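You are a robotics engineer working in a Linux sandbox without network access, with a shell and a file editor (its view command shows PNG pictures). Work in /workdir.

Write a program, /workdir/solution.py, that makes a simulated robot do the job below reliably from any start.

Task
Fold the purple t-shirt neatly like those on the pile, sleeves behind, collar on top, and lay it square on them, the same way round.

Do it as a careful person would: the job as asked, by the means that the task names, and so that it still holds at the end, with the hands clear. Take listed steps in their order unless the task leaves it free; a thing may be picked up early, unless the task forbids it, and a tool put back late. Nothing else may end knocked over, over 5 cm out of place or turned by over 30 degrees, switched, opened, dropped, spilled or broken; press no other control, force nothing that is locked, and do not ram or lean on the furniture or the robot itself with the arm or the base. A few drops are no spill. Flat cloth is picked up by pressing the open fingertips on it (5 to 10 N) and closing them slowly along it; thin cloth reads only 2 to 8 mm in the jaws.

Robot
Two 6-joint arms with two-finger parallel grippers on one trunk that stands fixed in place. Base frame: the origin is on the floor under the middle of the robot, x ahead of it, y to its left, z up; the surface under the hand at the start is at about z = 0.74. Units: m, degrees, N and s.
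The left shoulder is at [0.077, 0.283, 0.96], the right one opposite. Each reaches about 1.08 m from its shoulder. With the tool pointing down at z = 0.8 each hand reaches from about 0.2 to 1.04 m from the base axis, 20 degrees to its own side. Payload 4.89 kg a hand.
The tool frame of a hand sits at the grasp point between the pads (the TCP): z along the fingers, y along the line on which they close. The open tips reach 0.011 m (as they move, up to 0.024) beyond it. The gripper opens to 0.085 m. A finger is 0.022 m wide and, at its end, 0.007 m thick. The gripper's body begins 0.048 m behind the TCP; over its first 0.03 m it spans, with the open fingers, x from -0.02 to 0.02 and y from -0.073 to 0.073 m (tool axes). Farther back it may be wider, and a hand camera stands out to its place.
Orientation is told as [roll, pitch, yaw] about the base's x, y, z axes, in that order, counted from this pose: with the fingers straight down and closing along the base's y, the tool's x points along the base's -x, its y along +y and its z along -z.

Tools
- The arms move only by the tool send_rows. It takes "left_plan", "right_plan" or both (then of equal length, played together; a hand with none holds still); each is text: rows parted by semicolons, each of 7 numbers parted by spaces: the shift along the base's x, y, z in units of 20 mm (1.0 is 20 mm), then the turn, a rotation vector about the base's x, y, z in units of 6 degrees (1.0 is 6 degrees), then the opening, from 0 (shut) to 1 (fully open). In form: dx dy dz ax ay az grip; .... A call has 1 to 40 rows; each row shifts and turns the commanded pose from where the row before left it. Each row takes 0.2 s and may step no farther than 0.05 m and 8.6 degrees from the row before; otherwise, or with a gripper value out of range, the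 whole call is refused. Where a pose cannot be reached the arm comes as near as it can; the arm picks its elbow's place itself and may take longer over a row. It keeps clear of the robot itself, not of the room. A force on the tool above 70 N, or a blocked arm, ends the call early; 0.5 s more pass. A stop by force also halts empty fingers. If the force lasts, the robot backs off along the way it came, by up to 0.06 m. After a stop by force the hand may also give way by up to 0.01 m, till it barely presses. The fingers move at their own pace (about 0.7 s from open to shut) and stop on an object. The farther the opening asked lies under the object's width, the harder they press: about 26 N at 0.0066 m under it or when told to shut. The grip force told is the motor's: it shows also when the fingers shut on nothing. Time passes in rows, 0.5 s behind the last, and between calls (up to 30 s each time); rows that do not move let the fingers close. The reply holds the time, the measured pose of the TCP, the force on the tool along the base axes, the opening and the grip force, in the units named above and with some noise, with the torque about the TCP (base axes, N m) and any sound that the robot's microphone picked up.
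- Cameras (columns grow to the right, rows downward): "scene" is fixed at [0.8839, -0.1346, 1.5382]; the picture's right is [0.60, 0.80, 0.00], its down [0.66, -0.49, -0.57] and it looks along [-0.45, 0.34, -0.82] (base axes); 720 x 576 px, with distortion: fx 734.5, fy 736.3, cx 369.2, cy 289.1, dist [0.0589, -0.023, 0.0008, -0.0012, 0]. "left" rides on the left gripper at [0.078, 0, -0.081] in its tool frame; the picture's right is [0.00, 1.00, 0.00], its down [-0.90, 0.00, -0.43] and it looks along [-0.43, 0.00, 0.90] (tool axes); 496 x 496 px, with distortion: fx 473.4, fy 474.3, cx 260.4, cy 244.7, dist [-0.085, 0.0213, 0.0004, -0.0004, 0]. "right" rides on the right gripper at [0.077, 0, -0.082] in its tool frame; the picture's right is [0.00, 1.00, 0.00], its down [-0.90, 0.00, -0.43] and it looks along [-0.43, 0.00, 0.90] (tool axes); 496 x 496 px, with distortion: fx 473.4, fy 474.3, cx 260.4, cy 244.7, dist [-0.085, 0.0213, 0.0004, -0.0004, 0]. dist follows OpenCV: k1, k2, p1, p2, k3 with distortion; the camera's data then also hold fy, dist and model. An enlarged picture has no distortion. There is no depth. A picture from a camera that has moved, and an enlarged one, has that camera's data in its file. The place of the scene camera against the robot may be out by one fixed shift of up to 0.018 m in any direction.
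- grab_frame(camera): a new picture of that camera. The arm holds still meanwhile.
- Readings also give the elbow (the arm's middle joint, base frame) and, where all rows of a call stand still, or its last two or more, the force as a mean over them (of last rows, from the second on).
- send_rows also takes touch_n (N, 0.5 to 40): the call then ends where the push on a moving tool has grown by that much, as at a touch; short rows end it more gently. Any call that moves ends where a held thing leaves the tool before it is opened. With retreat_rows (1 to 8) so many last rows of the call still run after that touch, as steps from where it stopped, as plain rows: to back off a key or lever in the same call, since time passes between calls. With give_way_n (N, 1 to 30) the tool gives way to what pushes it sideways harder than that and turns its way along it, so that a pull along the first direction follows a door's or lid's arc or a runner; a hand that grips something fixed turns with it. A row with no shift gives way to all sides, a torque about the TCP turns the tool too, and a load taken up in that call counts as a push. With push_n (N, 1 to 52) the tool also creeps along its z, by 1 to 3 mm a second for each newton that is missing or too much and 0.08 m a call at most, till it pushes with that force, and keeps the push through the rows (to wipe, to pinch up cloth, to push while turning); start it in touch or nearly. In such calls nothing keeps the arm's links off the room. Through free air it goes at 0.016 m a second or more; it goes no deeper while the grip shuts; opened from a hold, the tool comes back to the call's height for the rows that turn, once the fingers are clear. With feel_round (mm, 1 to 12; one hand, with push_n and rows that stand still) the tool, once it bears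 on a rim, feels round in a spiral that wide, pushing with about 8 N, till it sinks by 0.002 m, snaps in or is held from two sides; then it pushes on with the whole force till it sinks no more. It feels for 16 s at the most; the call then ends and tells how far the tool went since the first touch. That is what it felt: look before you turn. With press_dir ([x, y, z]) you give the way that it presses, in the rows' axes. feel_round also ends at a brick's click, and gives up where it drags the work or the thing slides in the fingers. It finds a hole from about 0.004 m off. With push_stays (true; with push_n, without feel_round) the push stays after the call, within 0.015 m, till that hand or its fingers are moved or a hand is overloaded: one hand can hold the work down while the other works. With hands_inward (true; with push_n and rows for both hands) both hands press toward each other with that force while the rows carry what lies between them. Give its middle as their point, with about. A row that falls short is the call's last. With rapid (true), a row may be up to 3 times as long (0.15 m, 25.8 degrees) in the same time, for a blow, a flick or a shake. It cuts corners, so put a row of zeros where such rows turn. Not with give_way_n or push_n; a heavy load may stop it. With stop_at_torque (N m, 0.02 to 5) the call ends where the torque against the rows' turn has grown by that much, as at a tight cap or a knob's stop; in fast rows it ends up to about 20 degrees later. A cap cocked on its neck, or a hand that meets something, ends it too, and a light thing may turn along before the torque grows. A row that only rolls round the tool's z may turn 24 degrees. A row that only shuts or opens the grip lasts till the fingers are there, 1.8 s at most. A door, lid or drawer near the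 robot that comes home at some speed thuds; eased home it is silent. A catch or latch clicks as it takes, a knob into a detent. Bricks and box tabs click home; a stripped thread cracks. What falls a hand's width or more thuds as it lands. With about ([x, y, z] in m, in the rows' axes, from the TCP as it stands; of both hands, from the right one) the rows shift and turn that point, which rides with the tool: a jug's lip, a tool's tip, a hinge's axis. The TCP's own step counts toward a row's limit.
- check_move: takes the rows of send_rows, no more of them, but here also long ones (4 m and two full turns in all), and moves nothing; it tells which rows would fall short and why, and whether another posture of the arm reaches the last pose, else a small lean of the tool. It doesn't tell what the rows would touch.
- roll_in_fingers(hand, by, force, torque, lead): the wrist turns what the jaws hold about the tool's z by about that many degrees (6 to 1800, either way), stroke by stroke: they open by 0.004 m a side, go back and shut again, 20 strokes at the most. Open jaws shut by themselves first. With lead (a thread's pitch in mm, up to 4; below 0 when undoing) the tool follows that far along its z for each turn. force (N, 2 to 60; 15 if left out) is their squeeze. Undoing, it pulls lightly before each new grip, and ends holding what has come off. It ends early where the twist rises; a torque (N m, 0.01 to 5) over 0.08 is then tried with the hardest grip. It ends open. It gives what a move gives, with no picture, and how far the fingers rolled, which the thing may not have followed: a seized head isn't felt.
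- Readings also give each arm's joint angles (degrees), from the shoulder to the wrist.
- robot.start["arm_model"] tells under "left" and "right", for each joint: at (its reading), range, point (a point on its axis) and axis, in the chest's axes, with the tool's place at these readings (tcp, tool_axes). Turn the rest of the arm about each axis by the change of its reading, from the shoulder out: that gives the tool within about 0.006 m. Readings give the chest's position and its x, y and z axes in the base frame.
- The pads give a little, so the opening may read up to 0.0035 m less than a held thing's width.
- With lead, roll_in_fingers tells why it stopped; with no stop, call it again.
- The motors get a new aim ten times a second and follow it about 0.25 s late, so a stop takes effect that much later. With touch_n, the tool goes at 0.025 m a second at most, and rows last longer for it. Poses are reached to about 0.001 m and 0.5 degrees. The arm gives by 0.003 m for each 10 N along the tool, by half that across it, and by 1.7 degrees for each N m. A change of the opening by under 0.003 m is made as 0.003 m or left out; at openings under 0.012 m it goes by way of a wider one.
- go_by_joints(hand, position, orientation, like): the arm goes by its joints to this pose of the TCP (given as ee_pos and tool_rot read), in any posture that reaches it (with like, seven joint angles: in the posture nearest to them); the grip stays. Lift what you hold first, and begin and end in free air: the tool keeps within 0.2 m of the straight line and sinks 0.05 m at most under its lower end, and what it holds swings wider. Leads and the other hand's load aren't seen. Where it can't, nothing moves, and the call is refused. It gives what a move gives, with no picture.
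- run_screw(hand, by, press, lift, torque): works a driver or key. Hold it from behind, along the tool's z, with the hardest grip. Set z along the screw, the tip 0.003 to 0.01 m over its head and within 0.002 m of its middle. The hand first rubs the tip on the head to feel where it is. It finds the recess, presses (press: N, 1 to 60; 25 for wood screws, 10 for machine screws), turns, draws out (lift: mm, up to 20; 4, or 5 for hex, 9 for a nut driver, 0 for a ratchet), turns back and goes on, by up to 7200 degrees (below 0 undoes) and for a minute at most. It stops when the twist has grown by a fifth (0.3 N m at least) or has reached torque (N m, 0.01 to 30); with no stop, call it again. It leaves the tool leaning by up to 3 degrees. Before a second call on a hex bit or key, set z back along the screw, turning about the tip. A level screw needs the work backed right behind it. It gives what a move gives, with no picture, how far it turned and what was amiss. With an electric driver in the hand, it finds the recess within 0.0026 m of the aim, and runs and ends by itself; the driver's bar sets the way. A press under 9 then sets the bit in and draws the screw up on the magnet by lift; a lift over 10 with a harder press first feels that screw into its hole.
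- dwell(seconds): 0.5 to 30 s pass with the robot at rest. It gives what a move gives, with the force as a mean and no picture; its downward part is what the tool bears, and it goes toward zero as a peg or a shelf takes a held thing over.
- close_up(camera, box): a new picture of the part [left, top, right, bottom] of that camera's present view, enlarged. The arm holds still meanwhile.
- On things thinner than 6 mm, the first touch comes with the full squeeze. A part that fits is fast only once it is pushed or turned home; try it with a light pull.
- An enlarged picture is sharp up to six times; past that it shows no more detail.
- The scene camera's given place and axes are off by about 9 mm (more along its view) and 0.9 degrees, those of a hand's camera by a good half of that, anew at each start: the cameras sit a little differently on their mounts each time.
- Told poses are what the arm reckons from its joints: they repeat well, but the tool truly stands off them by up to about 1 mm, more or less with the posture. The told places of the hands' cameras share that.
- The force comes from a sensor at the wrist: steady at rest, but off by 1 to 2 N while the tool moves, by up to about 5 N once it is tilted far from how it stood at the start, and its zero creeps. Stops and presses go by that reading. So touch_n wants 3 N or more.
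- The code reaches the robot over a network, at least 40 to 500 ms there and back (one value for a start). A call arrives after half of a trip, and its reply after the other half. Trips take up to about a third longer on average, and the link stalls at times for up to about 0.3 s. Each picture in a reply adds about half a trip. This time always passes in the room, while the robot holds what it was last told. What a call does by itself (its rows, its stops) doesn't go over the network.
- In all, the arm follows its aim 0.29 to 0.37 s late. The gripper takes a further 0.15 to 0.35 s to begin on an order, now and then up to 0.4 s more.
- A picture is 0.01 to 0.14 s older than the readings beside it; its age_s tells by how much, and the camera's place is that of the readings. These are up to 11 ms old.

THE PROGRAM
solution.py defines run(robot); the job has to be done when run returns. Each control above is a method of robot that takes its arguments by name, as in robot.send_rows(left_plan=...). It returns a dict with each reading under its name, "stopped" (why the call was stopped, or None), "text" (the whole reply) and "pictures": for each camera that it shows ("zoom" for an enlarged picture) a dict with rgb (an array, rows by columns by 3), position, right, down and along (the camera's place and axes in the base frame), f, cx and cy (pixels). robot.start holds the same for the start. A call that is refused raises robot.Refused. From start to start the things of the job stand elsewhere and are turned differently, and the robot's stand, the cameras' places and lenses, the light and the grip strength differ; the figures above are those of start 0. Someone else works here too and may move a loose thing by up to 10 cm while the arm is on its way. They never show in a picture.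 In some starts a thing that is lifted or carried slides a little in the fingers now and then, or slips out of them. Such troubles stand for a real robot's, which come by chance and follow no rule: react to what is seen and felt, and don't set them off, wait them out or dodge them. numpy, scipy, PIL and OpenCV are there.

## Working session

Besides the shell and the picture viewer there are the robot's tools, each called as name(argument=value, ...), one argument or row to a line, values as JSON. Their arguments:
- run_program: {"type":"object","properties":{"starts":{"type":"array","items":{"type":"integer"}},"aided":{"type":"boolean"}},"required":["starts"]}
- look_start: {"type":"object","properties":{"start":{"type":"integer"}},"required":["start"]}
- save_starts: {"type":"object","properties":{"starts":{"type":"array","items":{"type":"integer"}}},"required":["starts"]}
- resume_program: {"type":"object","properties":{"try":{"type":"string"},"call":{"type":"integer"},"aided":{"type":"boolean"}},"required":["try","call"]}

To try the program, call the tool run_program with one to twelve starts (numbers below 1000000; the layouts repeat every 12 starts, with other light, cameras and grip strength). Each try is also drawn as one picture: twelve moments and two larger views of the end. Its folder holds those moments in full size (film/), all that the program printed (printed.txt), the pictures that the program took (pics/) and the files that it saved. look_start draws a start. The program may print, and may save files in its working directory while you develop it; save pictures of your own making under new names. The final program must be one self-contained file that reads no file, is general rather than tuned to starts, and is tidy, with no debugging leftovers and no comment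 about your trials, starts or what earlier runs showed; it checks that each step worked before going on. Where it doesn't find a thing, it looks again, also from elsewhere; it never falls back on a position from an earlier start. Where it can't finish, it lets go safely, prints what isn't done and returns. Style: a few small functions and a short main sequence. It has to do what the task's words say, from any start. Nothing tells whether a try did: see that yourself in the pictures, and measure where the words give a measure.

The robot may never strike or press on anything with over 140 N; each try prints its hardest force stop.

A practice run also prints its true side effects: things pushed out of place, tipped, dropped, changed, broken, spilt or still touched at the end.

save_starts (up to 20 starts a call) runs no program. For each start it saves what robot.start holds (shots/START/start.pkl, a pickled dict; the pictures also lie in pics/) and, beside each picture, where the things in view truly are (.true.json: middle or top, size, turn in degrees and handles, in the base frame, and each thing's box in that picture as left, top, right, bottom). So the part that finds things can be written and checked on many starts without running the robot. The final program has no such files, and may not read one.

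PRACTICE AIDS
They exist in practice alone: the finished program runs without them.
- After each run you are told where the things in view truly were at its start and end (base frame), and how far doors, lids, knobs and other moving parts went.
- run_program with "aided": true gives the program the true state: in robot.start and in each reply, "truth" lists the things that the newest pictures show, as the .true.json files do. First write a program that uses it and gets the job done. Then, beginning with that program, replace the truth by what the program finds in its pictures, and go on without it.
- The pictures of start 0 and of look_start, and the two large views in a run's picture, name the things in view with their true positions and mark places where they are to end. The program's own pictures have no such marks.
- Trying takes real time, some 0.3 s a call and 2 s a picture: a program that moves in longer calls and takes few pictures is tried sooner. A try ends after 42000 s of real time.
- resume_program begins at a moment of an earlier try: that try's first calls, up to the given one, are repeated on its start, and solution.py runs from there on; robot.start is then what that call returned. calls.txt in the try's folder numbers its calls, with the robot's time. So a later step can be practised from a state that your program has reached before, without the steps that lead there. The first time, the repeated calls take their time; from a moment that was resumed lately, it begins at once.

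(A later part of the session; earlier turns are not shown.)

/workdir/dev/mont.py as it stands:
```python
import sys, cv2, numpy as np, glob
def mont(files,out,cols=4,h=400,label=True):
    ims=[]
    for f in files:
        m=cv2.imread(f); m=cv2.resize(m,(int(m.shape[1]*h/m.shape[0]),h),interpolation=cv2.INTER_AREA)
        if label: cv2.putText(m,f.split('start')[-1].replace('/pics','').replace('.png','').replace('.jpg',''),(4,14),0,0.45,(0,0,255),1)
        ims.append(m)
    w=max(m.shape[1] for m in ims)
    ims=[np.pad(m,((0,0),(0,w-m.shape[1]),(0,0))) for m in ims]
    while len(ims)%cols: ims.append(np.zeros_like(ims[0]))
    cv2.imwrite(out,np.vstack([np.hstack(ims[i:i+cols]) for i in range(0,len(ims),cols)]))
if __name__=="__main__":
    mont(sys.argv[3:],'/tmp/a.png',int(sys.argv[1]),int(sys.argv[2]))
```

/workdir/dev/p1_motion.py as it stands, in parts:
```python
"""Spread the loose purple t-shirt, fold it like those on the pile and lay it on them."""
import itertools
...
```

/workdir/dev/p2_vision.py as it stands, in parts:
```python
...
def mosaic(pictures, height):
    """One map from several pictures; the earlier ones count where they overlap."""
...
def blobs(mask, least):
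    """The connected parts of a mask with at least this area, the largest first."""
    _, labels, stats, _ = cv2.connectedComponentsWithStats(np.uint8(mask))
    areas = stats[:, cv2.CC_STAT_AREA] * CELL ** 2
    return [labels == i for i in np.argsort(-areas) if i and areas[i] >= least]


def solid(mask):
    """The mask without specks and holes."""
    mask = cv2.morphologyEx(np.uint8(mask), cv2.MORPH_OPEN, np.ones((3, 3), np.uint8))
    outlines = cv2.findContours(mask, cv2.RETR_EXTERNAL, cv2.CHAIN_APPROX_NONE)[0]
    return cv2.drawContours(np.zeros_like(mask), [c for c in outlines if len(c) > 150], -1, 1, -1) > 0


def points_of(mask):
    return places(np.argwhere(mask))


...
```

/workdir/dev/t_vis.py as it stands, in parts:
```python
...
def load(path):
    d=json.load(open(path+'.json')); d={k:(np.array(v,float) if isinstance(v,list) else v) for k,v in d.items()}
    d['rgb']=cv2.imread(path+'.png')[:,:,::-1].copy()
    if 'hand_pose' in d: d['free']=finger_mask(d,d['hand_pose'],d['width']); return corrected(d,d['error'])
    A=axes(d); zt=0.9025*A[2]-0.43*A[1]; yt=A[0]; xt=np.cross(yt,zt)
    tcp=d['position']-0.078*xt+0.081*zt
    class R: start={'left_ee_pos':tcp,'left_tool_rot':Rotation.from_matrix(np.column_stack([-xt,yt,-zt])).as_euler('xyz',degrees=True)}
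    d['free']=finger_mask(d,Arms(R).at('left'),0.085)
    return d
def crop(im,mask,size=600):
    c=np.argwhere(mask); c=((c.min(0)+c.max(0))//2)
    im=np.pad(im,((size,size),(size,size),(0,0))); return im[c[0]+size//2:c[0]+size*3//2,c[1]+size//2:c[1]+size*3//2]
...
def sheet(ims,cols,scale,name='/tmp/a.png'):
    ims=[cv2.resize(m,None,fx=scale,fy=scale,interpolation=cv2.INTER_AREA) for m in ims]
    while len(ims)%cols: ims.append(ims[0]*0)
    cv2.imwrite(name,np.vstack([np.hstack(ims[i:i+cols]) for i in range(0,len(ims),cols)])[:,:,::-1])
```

```bash
cd /workdir; for s in 156 157 158 159 160 161 162 163 164 165 166 167; do echo == $s; grep '^##\|Error\|Mishap' runs/007_start$s/log.txt | grep -v 'table\|frame' | cut -c1-150 | tr '\n' ';'; echo; grep t= runs/007_start$s/log.txt | tail -1 | cut -c1-40; done; cut -c1-250 runs/007_start159/log.txt | tail -75
```

```text
== 156
## spread 0 [0.191 0.208 0.258] False;## spread 1 [0.274 0.666 0.824] False;## spread 2 [0.274 0.916 0.821] False;## mishap the shirt did not come to lie flat;
[60 send6 t=136.9 real=1842] l: [0.378, 
== 157
## spread 0 [0.226 0.186 0.338] False;## spread 1 [0.264 0.718 0.799] False;## spread 2 [0.286 0.806 0.883] False;## mishap the shirt did not come to lie flat;
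[60 send6 t=128.7 real=1867] l: [0.472, 
== 158
## spread 0 [0.245 0.165 0.43 ] False;## spread 1 [0.249 0.698 0.746] False;## spread 2 [0.28  0.899 0.982] False;## side -1;## side 1;## hem;## stack;## bundle 0.20983456009479062 0.14402043522165064 -8.745161971702716;## mishap a hand fell short of its goal;
[91 send10 t=175.0 real=2466] l: [0.654,
== 159
## spread 0 [0.242 0.17  0.334] False;## spread 1 [0.298 0.694 0.88 ] False;## spread 2 [0.298 0.924 0.997] False;## side -1;## side 1;## hem;## stack;## bundle 0.20497794392692725 0.18010589243720965 0.7722283277576587;## mishap a hand fell short of its goal;
[93 send11 t=169.1 real=2283] l: [0.694,
== 160
## spread 0 [0.243 0.164 0.421] False;## spread 1 [0.305 0.691 0.872] False;## spread 2 [0.302 0.883 0.639] False;## side -1;## side 1;## hem;## stack;## bundle 0.20811840662109882 0.18372268851454465 8.92639289771888;## mishap a hand fell short of its goal;
[93 send10 t=172.4 real=2323] l: [0.651,
== 161
## spread 0 [0.245 0.164 0.383] False;## spread 1 [0.239 0.699 0.803] False;## spread 2 [0.261 0.882 0.99 ] False;## mishap the shirt did not come to lie flat;
[60 send6 t=135.8 real=1869] l: [0.34, 0
== 162
## spread 0 [0.244 0.163 0.452] False;## spread 1 [0.315 0.739 0.781] False;## spread 2 [0.304 0.933 0.986] False;## side -1;## side 1;## hem;## mishap the cloth is not in the fingers;
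[83 send12 t=155.2 real=2161] l: [0.59, 
== 163
## spread 0 [0.222 0.191 0.341] False;## spread 1 [0.247 0.611 0.712] False;## spread 2 [0.3   0.817 0.77 ] False;## mishap the shirt did not come to lie flat;
[60 send6 t=122.8 real=1834] l: [0.426, 
== 164
## spread 0 [0.222 0.194 0.292] False;## spread 1 [0.252 0.708 0.704] False;## spread 2 [0.288 0.914 0.954] False;## side -1;## side 1;## hem;## stack;## bundle 0.21908740635417034 0.17560099935629467 0.759973770574435;## mishap a hand fell short of its goal;
[93 send9 t=172.9 real=2382] l: [0.64, 0
== 165
## spread 0 [0.244 0.164 0.403] False;## spread 1 [0.271 0.623 0.625] False;## spread 2 [0.269 0.92  0.798] False;## mishap the shirt did not come to lie flat;
[60 send6 t=141.4 real=2044] l: [0.376, 
== 166
## spread 0 [0.244 0.163 0.421] False;## spread 1 [0.247 0.664 0.781] False;## spread 2 [0.306 0.89  0.558] False;## side -1;## side 1;## hem;## stack;## bundle 0.2097453347177125 0.1542590016557708 -4.50878499492;## mishap a hand fell short of its goal;
[93 send9 t=172.8 real=2399] l: [0.622, 
== 167
## spread 0 [0.27  0.168 0.45 ] False;## spread 1 [0.246 0.705 0.591] False;## spread 2 [0.289 0.896 0.967] False;## side -1;## side 1;## hem;## stack;## bundle 0.22255153604596467 0.1791156680758848 -3.9933878708248405;## mishap a hand fell short of its goal;
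[93 send9 t=163.7 real=2261] l: [0.671, 
[31 send7 t=42.3 real=106] l: [0.449, 0.279, 1.324] [0, 12, 0] F=[-1.3, -0.2, 0.1] w=0.0852 r: [0.419, -0.42, 1.153] [0, 0, 0] F=[0.1, 0.1, 0.0] w=0.0852 
[32 v032_init_left] {'own_corners': [[0.686, 0.019, 0.741], [0.669, 0.084, 0.741], [0.658, 0.125, 0.745], [0.713, -0.058, 0.741]], 'neck': [0.702, 0.141, 0.741], 'lies_open': 0.24}
[33 send8 t=45.8 real=115] l: [0.421, 0.419, 1.154] [0, 0, 0] F=[-1.1, 0.1, 0.1] w=0.0852 r: [0.45, -0.1, 1.325] [0, 12, 0] F=[0.3, -0.7, -0.8] w=0.0852 
[34 v034_init_right] {'own_corners': [[0.686, 0.019, 0.741], [0.669, 0.084, 0.741], [0.658, 0.125, 0.745], [0.713, -0.058, 0.741]], 'neck': [0.702, 0.141, 0.741], 'lies_open': 0.24}
## table Pile(frame=Frame(origin=array([ 0.62174034, -0.24923341]), axis=array([0.99907486, 0.04300494])), length=np.float64(0.21221744202390713), width=np.float64(0.17759480853213813)) 0.7750520121961546 0.4012302051072284 0.541778121895635 [0.44623
[35 send9 t=49.9 real=124] l: [0.636, 0.071, 1.206] [-4, 13, 0] F=[-1.3, -0.1, 0.7] w=0.0852 r: [0.42, -0.42, 1.155] [0, 0, 0] F=[0.3, -0.1, -0.4] w=0.0852 
[36 v036_table_left] {'own_corners': [[0.686, 0.019, 0.741], [0.669, 0.084, 0.741], [0.658, 0.125, 0.745], [0.713, -0.058, 0.741]], 'neck': [0.702, 0.141, 0.741], 'lies_open': 0.24}
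## spread 0 [0.242 0.17  0.334] False
[37 send16 t=55.2 real=195] l: [0.673, 0.151, 0.773] [0, 0, 13] F=[-0.7, 0.0, 0.0] w=0.0384 r: [0.723, -0.072, 0.771] [0, 0, 13] F=[-0.2, -0.2, 1.3] w=0.0384 
[38 send11 t=58.2 real=351] l: [0.674, 0.151, 0.768] [0, 0, 13] F=[0.1, -0.7, 6.4] w=0.0028 r: [0.723, -0.071, 0.769] [0, 0, 13] F=[-0.8, 0.8, 7.9] w=0.004 
[39 send11 t=61.2 real=496] l: [0.646, 0.196, 1.211] [0, 0, 0] F=[-0.8, 0.0, -0.6] w=0.0028 r: [0.645, -0.019, 1.211] [0, 0, 0] F=[-0.2, -0.6, -0.5] w=0.004 
[40 send3 t=63.2 real=595] l: [0.646, 0.217, 1.211] [0, 0, 0] F=[-1.2, -1.8, -0.2] w=0.0028 r: [0.646, -0.039, 1.21] [0, 0, 0] F=[-0.4, 1.2, 0.0] w=0.004 stopped in row 1 (right hand): the force on the tool changed by as much as was asked; the comman
[41 send20 t=68.2 real=803] l: [0.906, 0.216, 0.776] [0, 0, 0] F=[-1.2, -1.3, 0.0] w=0.0028 r: [0.904, -0.039, 0.776] [2, -5, 0] F=[-0.6, 1.5, 0.2] w=0.004 
[42 send6 t=70.8 real=862] l: [0.925, 0.217, 0.945] [-1, -4, 0] F=[-0.2, 0.0, -0.8] w=0.0428 r: [0.921, -0.04, 0.944] [6, -14, -1] F=[0.7, -0.3, -0.1] w=0.0432 
[43 send15 t=75.4 real=872] l: [0.657, 0.117, 1.207] [-3, 14, 0] F=[-1.3, -0.3, 0.9] w=0.0852 r: [0.42, -0.42, 1.155] [0, 0, 0] F=[-0.6, -0.5, -0.4] w=0.0852 
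[44 v044_spread0_left] {'own_corners': [[0.646, -0.096, 0.75], [0.542, 0.156, 0.742], [0.712, 0.243, 0.752], [0.898, -0.046, 0.741]], 'neck': [0.916, 0.203, 0.742], 'lies_open': 0.74}
## spread 1 [0.298 0.694 0.88 ] False
[45 send15 t=80.6 real=919] l: [0.551, 0.168, 0.773] [0, 0, 22] F=[-0.8, 0.1, 0.1] w=0.0388 r: [0.654, -0.084, 0.772] [0, 0, 22] F=[0.1, -0.1, 0.6] w=0.0384 
[46 send11 t=84.2 real=1063] l: [0.552, 0.167, 0.765] [0, 0, 22] F=[-0.2, -1.4, 6.4] w=0.0032 r: [0.654, -0.083, 0.767] [0, 0, 22] F=[-0.4, 0.5, 8.5] w=0.0036 
[47 send11 t=87.3 real=1164] l: [0.645, 0.219, 1.211] [0, 0, 0] F=[-0.7, -0.8, -0.5] w=0.0032 r: [0.646, -0.041, 1.21] [0, 0, 0] F=[-0.2, -0.1, -0.3] w=0.0036 
[48 send2 t=88.9 real=1211] l: [0.646, 0.23, 1.212] [0, 0, 0] F=[-0.3, -2.8, -0.6] w=0.0032 r: [0.646, -0.053, 1.212] [0, 0, 0] F=[-0.5, 2.0, -0.4] w=0.0036 stopped in row 1 (right hand): the force on the tool changed by as much as was asked; the com
[49 send21 t=93.9 real=1344] l: [0.446, 0.231, 0.774] [0, 0, 0] F=[-0.7, -2.9, 0.0] w=0.0032 r: [0.444, -0.052, 0.775] [0, 0, 0] F=[0.8, 2.6, 0.4] w=0.0036 
[50 send6 t=96.5 real=1374] l: [0.426, 0.231, 0.944] [0, 0, 0] F=[-0.9, -0.3, 0.1] w=0.042 r: [0.425, -0.052, 0.945] [0, 0, 0] F=[0.0, -0.2, -0.4] w=0.0424 
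[51 send10 t=99.5 real=1381] l: [0.657, 0.115, 1.207] [-3, 14, 0] F=[-1.5, -0.5, 0.2] w=0.0848 r: [0.421, -0.42, 1.154] [0, 0, 0] F=[-0.2, -0.3, 0.1] w=0.0852 
[52 v052_spread1_left] {'own_corners': [[0.427, -0.037, 0.75], [0.432, 0.233, 0.742], [0.721, 0.255, 0.741], [0.727, -0.074, 0.741]], 'neck': [0.849, 0.092, 0.742], 'lies_open': 0.87}
[53 send6 t=101.9 real=1388] l: [0.388, 0.097, 1.22] [0, 16, 0] F=[-1.3, -0.5, 0.6] w=0.0848 r: [0.421, -0.42, 1.153] [0, 0, 0] F=[0.1, -0.6, -0.6] w=0.0852 
[54 v054_spread1_left] {'own_corners': [[0.427, -0.037, 0.75], [0.432, 0.233, 0.742], [0.721, 0.255, 0.741], [0.727, -0.074, 0.741]], 'neck': [0.849, 0.092, 0.742], 'lies_open': 0.87}
## spread 2 [0.298 0.924 0.997] False
## frame Frame(origin=array([0.43080637, 0.09848814]), axis=array([0.99975349, 0.02220275]))
## side -1
[55 send15 t=106.2 real=1406] l: [0.722, -0.096, 0.773] [0, 0, 1] F=[-0.7, -0.1, 0.2] w=0.038 r: [0.44, -0.04, 0.773] [0, 0, 1] F=[-0.1, -0.1, 0.5] w=0.0384 
[56 send11 t=109.2 real=1484] l: [0.722, -0.096, 0.766] [0, 0, 1] F=[-1.0, 2.0, 7.6] w=0.0032 r: [0.44, -0.04, 0.767] [0, 0, 1] F=[-0.8, -0.7, 5.2] w=0.0056 
[57 v057_side-1hold_scene] {'own_corners': [[0.429, -0.039, 0.752], [0.43, 0.223, 0.742], [0.72, 0.255, 0.741], [0.728, -0.088, 0.74]], 'neck': [0.847, 0.09, 0.742], 'lies_open': 0.87}
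[58 v058_side-1hold_left] {'own_corners': [[0.429, -0.039, 0.752], [0.43, 0.223, 0.742], [0.72, 0.255, 0.741], [0.728, -0.088, 0.74]], 'neck': [0.847, 0.09, 0.742], 'lies_open': 0.87}
[59 v059_side-1hold_right] {'own_corners': [[0.429, -0.039, 0.752], [0.43, 0.223, 0.742], [0.72, 0.255, 0.741], [0.728, -0.088, 0.74]], 'neck': [0.847, 0.09, 0.742], 'lies_open': 0.87}
[60 send10 t=112.8 real=1597] l: [0.715, 0.13, 0.774] [-25, 0, 1] F=[-0.5, -0.6, 0.3] w=0.0032 r: [0.438, 0.061, 0.775] [-25, 0, 1] F=[-0.2, -1.7, 0.8] w=0.0036 
[61 v061_side-1hold_scene] {'own_corners': [[0.426, 0.055, 0.761], [0.43, 0.224, 0.742], [0.72, 0.255, 0.741], [0.714, 0.108, 0.755]], 'neck': [0.847, 0.089, 0.742], 'lies_open': 0.66}
[62 v062_side-1hold_left] {'own_corners': [[0.426, 0.055, 0.761], [0.43, 0.224, 0.742], [0.72, 0.255, 0.741], [0.714, 0.108, 0.755]], 'neck': [0.847, 0.089, 0.742], 'lies_open': 0.66}
[63 v063_side-1hold_right] {'own_corners': [[0.426, 0.055, 0.761], [0.43, 0.224, 0.742], [0.72, 0.255, 0.741], [0.714, 0.108, 0.755]], 'neck': [0.847, 0.089, 0.742], 'lies_open': 0.66}
[64 send6 t=116.2 real=1678] l: [0.714, 0.145, 0.944] [-25, 0, 1] F=[-0.8, -0.8, -0.3] w=0.0252 r: [0.437, 0.076, 0.946] [-25, 0, 1] F=[-0.1, -1.1, 0.1] w=0.0256 
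[65 send12 t=119.4 real=1685] l: [0.634, 0.104, 1.214] [-1, 16, 0] F=[-1.3, -0.3, 0.4] w=0.0852 r: [0.42, -0.419, 1.154] [0, 0, 0] F=[0.0, -0.1, -0.1] w=0.0852 
[66 v066_side-1_left] {'own_corners': [[0.425, 0.071, 0.75], [0.43, 0.224, 0.742], [0.72, 0.255, 0.741], [0.715, 0.107, 0.757]], 'neck': [0.847, 0.089, 0.742], 'lies_open': 0.66}
## side 1
[67 send19 t=124.4 real=1704] l: [0.698, 0.285, 0.772] [0, 0, 1] F=[-0.6, 0.0, 0.2] w=0.0388 r: [0.449, 0.227, 0.772] [0, 0, 1] F=[-0.1, -0.7, 0.8] w=0.0384 
[68 send11 t=127.4 real=1780] l: [0.699, 0.285, 0.765] [0, 0, 2] F=[-1.8, -0.7, 8.5] w=0.0024 r: [0.45, 0.226, 0.767] [0, 0, 1] F=[-0.7, -2.0, 6.5] w=0.0052 
[69 v069_side1hold_scene] {'own_corners': [[0.422, 0.084, 0.748], [0.43, 0.227, 0.741], [0.717, 0.269, 0.741], [0.714, 0.122, 0.756]], 'neck': [0.845, 0.1, 0.742], 'lies_open': 0.65}
[70 v070_side1hold_left] {'own_corners': [[0.422, 0.084, 0.748], [0.43, 0.227, 0.741], [0.717, 0.269, 0.741], [0.714, 0.122, 0.756]], 'neck': [0.845, 0.1, 0.742], 'lies_open': 0.65}
[71 v071_side1hold_right] {'own_corners': [[0.422, 0.084, 0.748], [0.43, 0.227, 0.741], [0.717, 0.269, 0.741], [0.714, 0.122, 0.756]], 'neck': [0.845, 0.1, 0.742], 'lies_open': 0.65}
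[72 send10 t=130.9 real=1884] l: [0.701, 0.099, 0.774] [25, 0, 1] F=[-1.2, 0.9, 0.5] w=0.002 r: [0.449, 0.145, 0.774] [25, 0, 1] F=[0.2, 0.4, 0.6] w=0.0032 
[73 v073_side1hold_scene] {'own_corners': [[0.422, 0.083, 0.748], [0.43, 0.156, 0.75], [0.715, 0.127, 0.766], [0.714, 0.115, 0.747]], 'neck': [0.845, 0.1, 0.742], 'lies_open': 0.49}
[74 v074_side1hold_left] {'own_corners': [[0.422, 0.083, 0.748], [0.43, 0.156, 0.75], [0.715, 0.127, 0.766], [0.714, 0.115, 0.747]], 'neck': [0.845, 0.1, 0.742], 'lies_open': 0.49}
[75 v075_side1hold_right] {'own_corners': [[0.422, 0.083, 0.748], [0.43, 0.156, 0.75], [0.715, 0.127, 0.766], [0.714, 0.115, 0.747]], 'neck': [0.845, 0.1, 0.742], 'lies_open': 0.49}
[76 send6 t=134.1 real=1952] l: [0.701, 0.084, 0.944] [25, 0, 1] F=[-1.3, 0.8, -0.3] w=0.0252 r: [0.45, 0.13, 0.944] [25, 0, 1] F=[0.1, 0.4, -0.6] w=0.0252 
[77 send14 t=137.7 real=1959] l: [0.638, 0.136, 1.217] [-1, 17, 0] F=[-1.5, -0.2, 0.4] w=0.0852 r: [0.42, -0.419, 1.154] [0, 0, 0] F=[0.2, -0.3, -0.1] w=0.0852 
[78 v078_side1_left] {'own_corners': [[0.422, 0.083, 0.748], [0.432, 0.158, 0.752], [0.715, 0.136, 0.77], [0.713, 0.107, 0.75]], 'neck': [0.845, 0.098, 0.742], 'lies_open': 0.49}
## hem
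[79 send16 t=142.1 real=1976] l: [0.432, 0.17, 0.772] [0, 0, -89] F=[-1.0, 0.2, 0.4] w=0.0384 r: [0.435, 0.039, 0.772] [0, 0, 91] F=[-0.4, 0.0, 0.3] w=0.038 
[80 send11 t=145.8 real=2062] l: [0.432, 0.17, 0.768] [0, 0, -89] F=[-0.5, 0.8, 6.1] w=0.0032 r: [0.436, 0.039, 0.768] [0, 0, 91] F=[0.2, 0.2, 8.3] w=0.0032 
[81 v081_hemhold_scene] {'own_corners': [[0.415, 0.079, 0.755], [0.434, 0.16, 0.757], [0.703, 0.139, 0.77], [0.702, 0.109, 0.75]], 'neck': [0.835, 0.1, 0.742], 'lies_open': 0.49}
[82 v082_hemhold_left] {'own_corners': [[0.415, 0.079, 0.755], [0.433, 0.159, 0.757], [0.703, 0.139, 0.77], [0.702, 0.109, 0.75]], 'neck': [0.835, 0.1, 0.742], 'lies_open': 0.49}
[83 v083_hemhold_right] {'own_corners': [[0.415, 0.079, 0.755], [0.433, 0.159, 0.757], [0.703, 0.139, 0.77], [0.702, 0.109, 0.75]], 'neck': [0.835, 0.1, 0.742], 'lies_open': 0.49}
[84 send20 t=151.3 real=2192] l: [0.818, 0.179, 0.777] [0, 0, -88] F=[-1.3, -0.2, 0.8] w=0.0032 r: [0.821, 0.046, 0.777] [0, 0, 91] F=[0.0, 0.0, 2.4] w=0.0032 
[85 v085_hemhold_scene] {'own_corners': [[0.831, 0.094, 0.772], [0.819, 0.168, 0.767], [0.714, 0.137, 0.767], [0.708, 0.11, 0.75]], 'neck': [0.837, 0.102, 0.742], 'lies_open': 0.24}
[86 v086_hemhold_left] {'own_corners': [[0.831, 0.094, 0.772], [0.819, 0.168, 0.767], [0.714, 0.137, 0.767], [0.708, 0.11, 0.75]], 'neck': [0.837, 0.102, 0.742], 'lies_open': 0.24}
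[87 v087_hemhold_right] {'own_corners': [[0.831, 0.094, 0.772], [0.819, 0.168, 0.767], [0.714, 0.137, 0.767], [0.708, 0.11, 0.75]], 'neck': [0.837, 0.102, 0.742], 'lies_open': 0.24}
[88 send6 t=154.5 real=2255] l: [0.832, 0.179, 0.947] [0, 0, -88] F=[-0.8, 0.0, -0.1] w=0.0252 r: [0.833, 0.046, 0.946] [-6, -4, 92] F=[-0.4, 0.3, -0.5] w=0.0252 
[89 send15 t=159.2 real=2264] l: [0.631, 0.118, 1.214] [-1, 17, 0] F=[-1.0, -0.2, 0.5] w=0.0852 r: [0.42, -0.421, 1.154] [0, 0, 0] F=[0.0, -0.1, 0.2] w=0.0852 
[90 v090_hem_left] {'own_corners': [[0.844, 0.096, 0.749], [0.837, 0.17, 0.747], [0.706, 0.138, 0.767], [0.702, 0.111, 0.749]], 'neck': [0.828, 0.1, 0.741], 'lies_open': 0.26}
## stack
## bundle 0.20497794392692725 0.18010589243720965 0.7722283277576587
[91 send18 t=162.9 real=2271] r: [0.604, 0.018, 0.963] [0, 0, 76] F=[0.0, -0.5, -0.1] w=0.0452 
## mishap a hand fell short of its goal
[92 send6 t=165.8 real=2277] l: [0.62, 0.122, 1.385] [-14, -7, 1] F=[-0.5, -0.2, -0.4] w=0.0256 r: [0.604, 0.018, 1.133] [0, 0, 76] F=[0.0, -0.5, 0.0] w=0.0252 
[93 send11 t=169.1 real=2283] l: [0.694, 0.147, 1.202] [-4, 11, 0] F=[-1.1, -0.2, 0.6] w=0.0852 r: [0.42, -0.421, 1.153] [0, 0, 0] F=[-0.2, -0.1, -0.1] w=0.0852 
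[94 v094_mishap_left] {'own_corners': [[0.844, 0.096, 0.749], [0.837, 0.17, 0.747], [0.706, 0.138, 0.767], [0.702, 0.111, 0.749]], 'neck': [0.828, 0.1, 0.741], 'lies_open': 0.26}
```

```bash
cd /workdir/dev; cat > show.py <<'E'
"""show.py RUN stages(comma) starts(comma or all) size scale [cols]: top views (robot's view, far = up) of the first survey picture(s) per stage"""
exec(open('/workdir/dev/t_vis.py').read())
import re
run,stages,starts,size,scale=sys.argv[1],sys.argv[2].split(','),sys.argv[3],int(sys.argv[4]),float(sys.argv[5])
dirs=sorted(glob.glob(f'/workdir/runs/{run}_start*'),key=lambda d:int(d.split('start')[-1]))
if starts!='all': dirs=[d for d in dirs if d.split('start')[-1] in starts.split(',')]
ims=[]
for d in dirs:
    for st in stages:
        fs=sorted(glob.glob(d+f'/v???_{st}_left.png')+glob.glob(d+f'/v???_{st}_right.png'))
        if not fs:
            if len(stages)>1: ims.append(np.zeros((size,size,3),np.uint8))
            continue
        P=[load(f[:-4]) for f in fs]; v=mosaic(P[:2],0.782 if st.startswith('done') else 0.748)
        T=[t for t in (P[0].get('truth') or []) if t['name']=='purple t-shirt'] if not isinstance(P[0].get('truth'),np.ndarray) else []
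        B=blobs(solid(v.purple),0.008)
        c=P[0]['position'][:2]+P[0]['along'][:2]*(P[0]['position'][2]-0.74)/-P[0]['along'][2]
        sh=min(B,key=lambda b:np.linalg.norm(points_of(b).mean(0)-c))
        im=np.uint8(np.clip(np.float32(v.rgb)*(125/np.median(v.rgb[sh].mean(1))),0,255))
        im=crop(im,sh,size)[::-1,::-1].copy()
        cv2.putText(im,d.split('start')[-1]+' '+st,(4,int(16/scale)),0,0.5/scale,(255,0,0),max(1,int(1.5/scale)))
        ims.append(im)
sheet(ims,int(sys.argv[6]) if len(sys.argv)>6 else len(stages),scale)
E
sed -i "s/d={k:(np.array(v,float) if isinstance(v,list) else v)/d={k:(np.array(v,float) if isinstance(v,list) and k!='truth' else v)/" t_vis.py
python3 show.py 007 spread0,spread1 all 520 0.5 6; cp /tmp/a.png /tmp/b.png; python3 show.py 007 side-1,side1,hem 158,159,160,162,164,166,167 460 0.55 6
```

```text
(no output)
```

View /tmp/b.png

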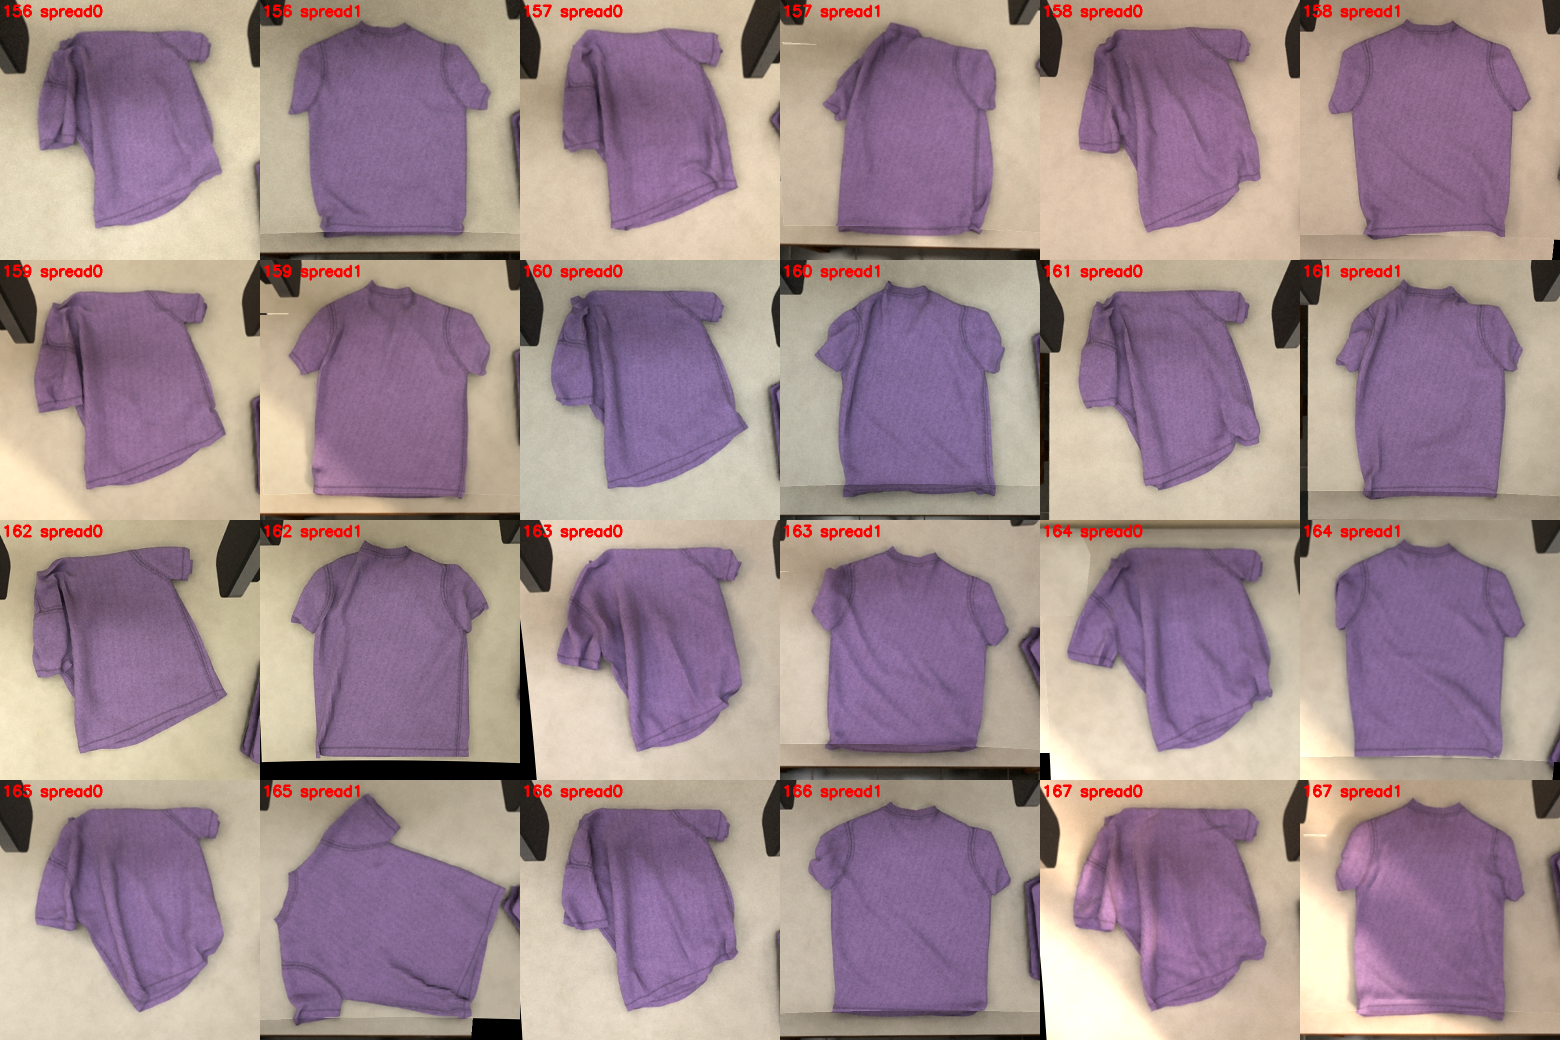

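View /tmp/a.png

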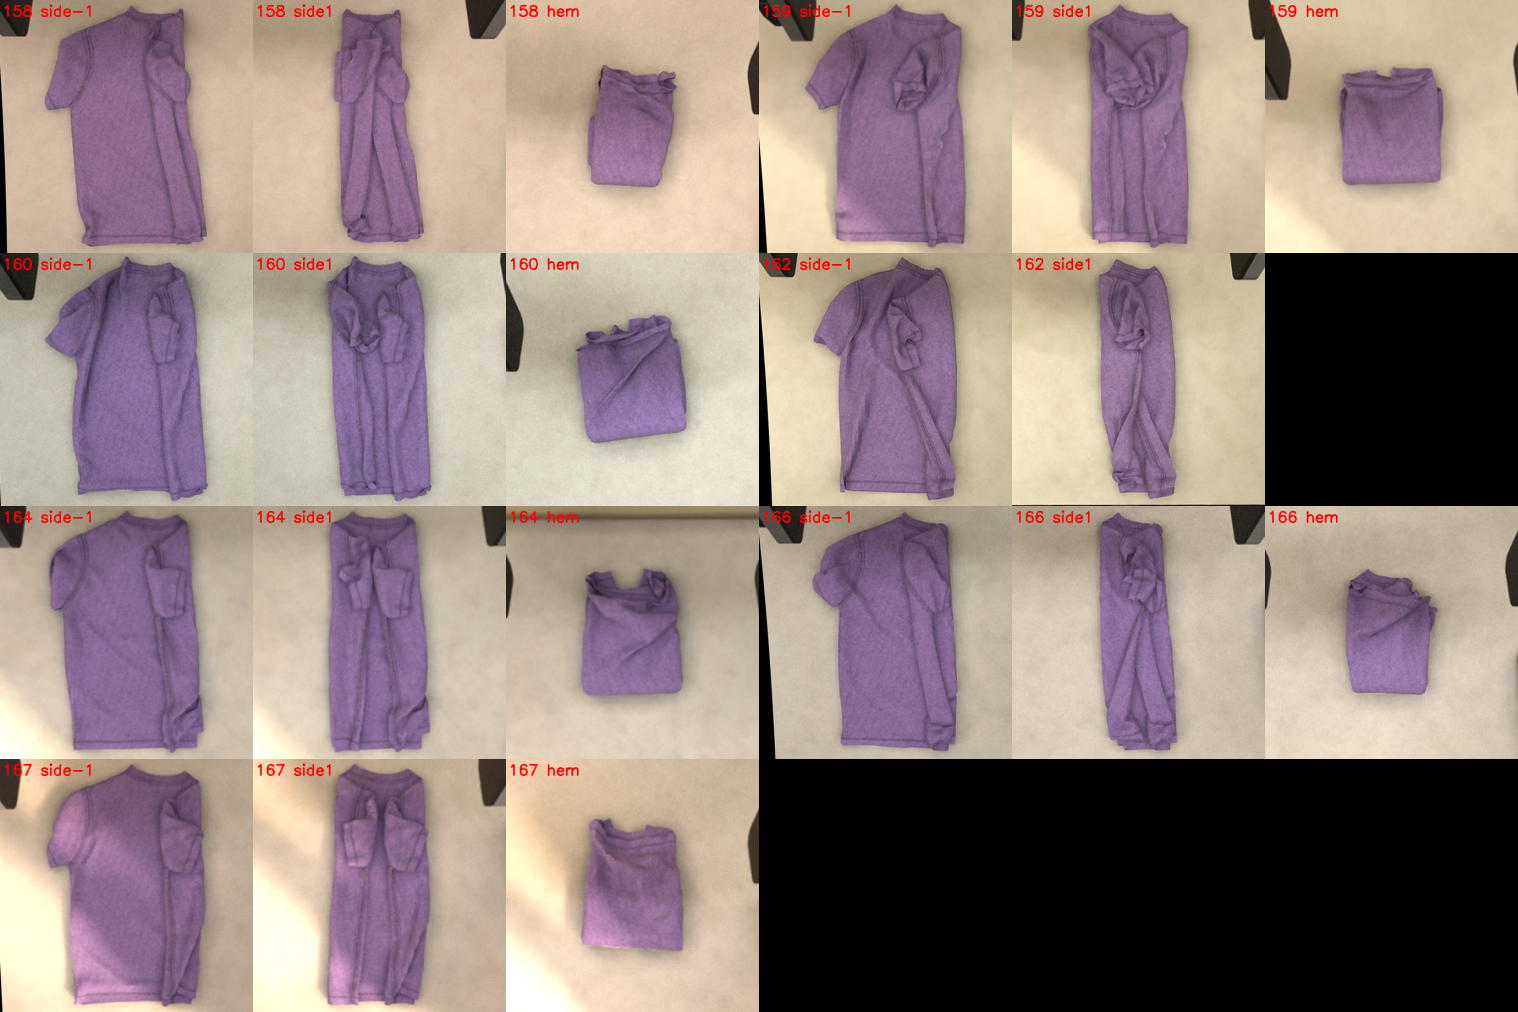

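```bash
cd /workdir/dev; python3 show.py 007 spread1,side1,hem 159,164,167 470 1.0 3; cp /tmp/a.png /tmp/b.png; cd ../runs; python3 ../dev/mont.py 6 260 007_start159/v*hold*.png 007_start162/v*hemhold*.png;  cut -c1-250 007_start162/log.txt | tail -12
```

```text
[75 send14 t=139.9 real=2051] l: [0.59, 0.179, 1.22] [0, 18, 0] F=[0.3, -0.6, -0.8] w=0.0852 r: [0.42, -0.419, 1.153] [0, 0, 0] F=[-0.8, 0.0, -0.4] w=0.0852 
[76 v076_side1_left] {'own_corners': [[0.373, 0.095, 0.759], [0.392, 0.177, 0.75], [0.661, 0.135, 0.766], [0.663, 0.137, 0.748]], 'neck': [0.783, 0.138, 0.742], 'lies_open': 0.35}
## hem
[77 send16 t=144.3 real=2065] l: [0.372, 0.19, 0.772] [0, 0, -87] F=[0.1, 0.1, 1.0] w=0.0384 r: [0.379, 0.059, 0.772] [0, 0, 93] F=[0.0, -0.3, -0.5] w=0.0388 
[78 send11 t=147.3 real=2105] l: [0.373, 0.19, 0.764] [0, 0, -87] F=[0.2, 0.2, 3.3] w=0.0 r: [0.38, 0.058, 0.764] [0, 0, 93] F=[-1.9, -2.4, 11.3] w=0.0 
[79 v079_hemhold_scene] {'own_corners': [[0.374, 0.094, 0.759], [0.389, 0.175, 0.745], [0.661, 0.135, 0.766], [0.663, 0.137, 0.748]], 'neck': [0.783, 0.138, 0.742], 'lies_open': 0.35}
[80 v080_hemhold_left] {'own_corners': [[0.374, 0.094, 0.759], [0.389, 0.175, 0.745], [0.661, 0.135, 0.766], [0.663, 0.137, 0.748]], 'neck': [0.783, 0.138, 0.742], 'lies_open': 0.35}
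[81 v081_hemhold_right] {'own_corners': [[0.374, 0.094, 0.759], [0.389, 0.175, 0.745], [0.661, 0.135, 0.766], [0.663, 0.137, 0.748]], 'neck': [0.783, 0.138, 0.742], 'lies_open': 0.35}
## mishap the cloth is not in the fingers
[82 send6 t=151.2 real=2155] l: [0.372, 0.191, 0.933] [0, 0, -87] F=[0.3, -0.3, -0.3] w=0.026 r: [0.379, 0.058, 0.93] [0, 0, 93] F=[0.0, -0.4, -0.5] w=0.026 
[83 send12 t=155.2 real=2161] l: [0.59, 0.138, 1.219] [0, 18, 0] F=[0.4, -0.1, -0.4] w=0.0852 r: [0.42, -0.42, 1.154] [0, 0, 0] F=[0.0, 0.0, 0.3] w=0.0852 
[84 v084_mishap_left] {'own_corners': [[0.374, 0.094, 0.759], [0.386, 0.175, 0.748], [0.661, 0.135, 0.766], [0.663, 0.137, 0.748]], 'neck': [0.783, 0.138, 0.742], 'lies_open': 0.35}
```

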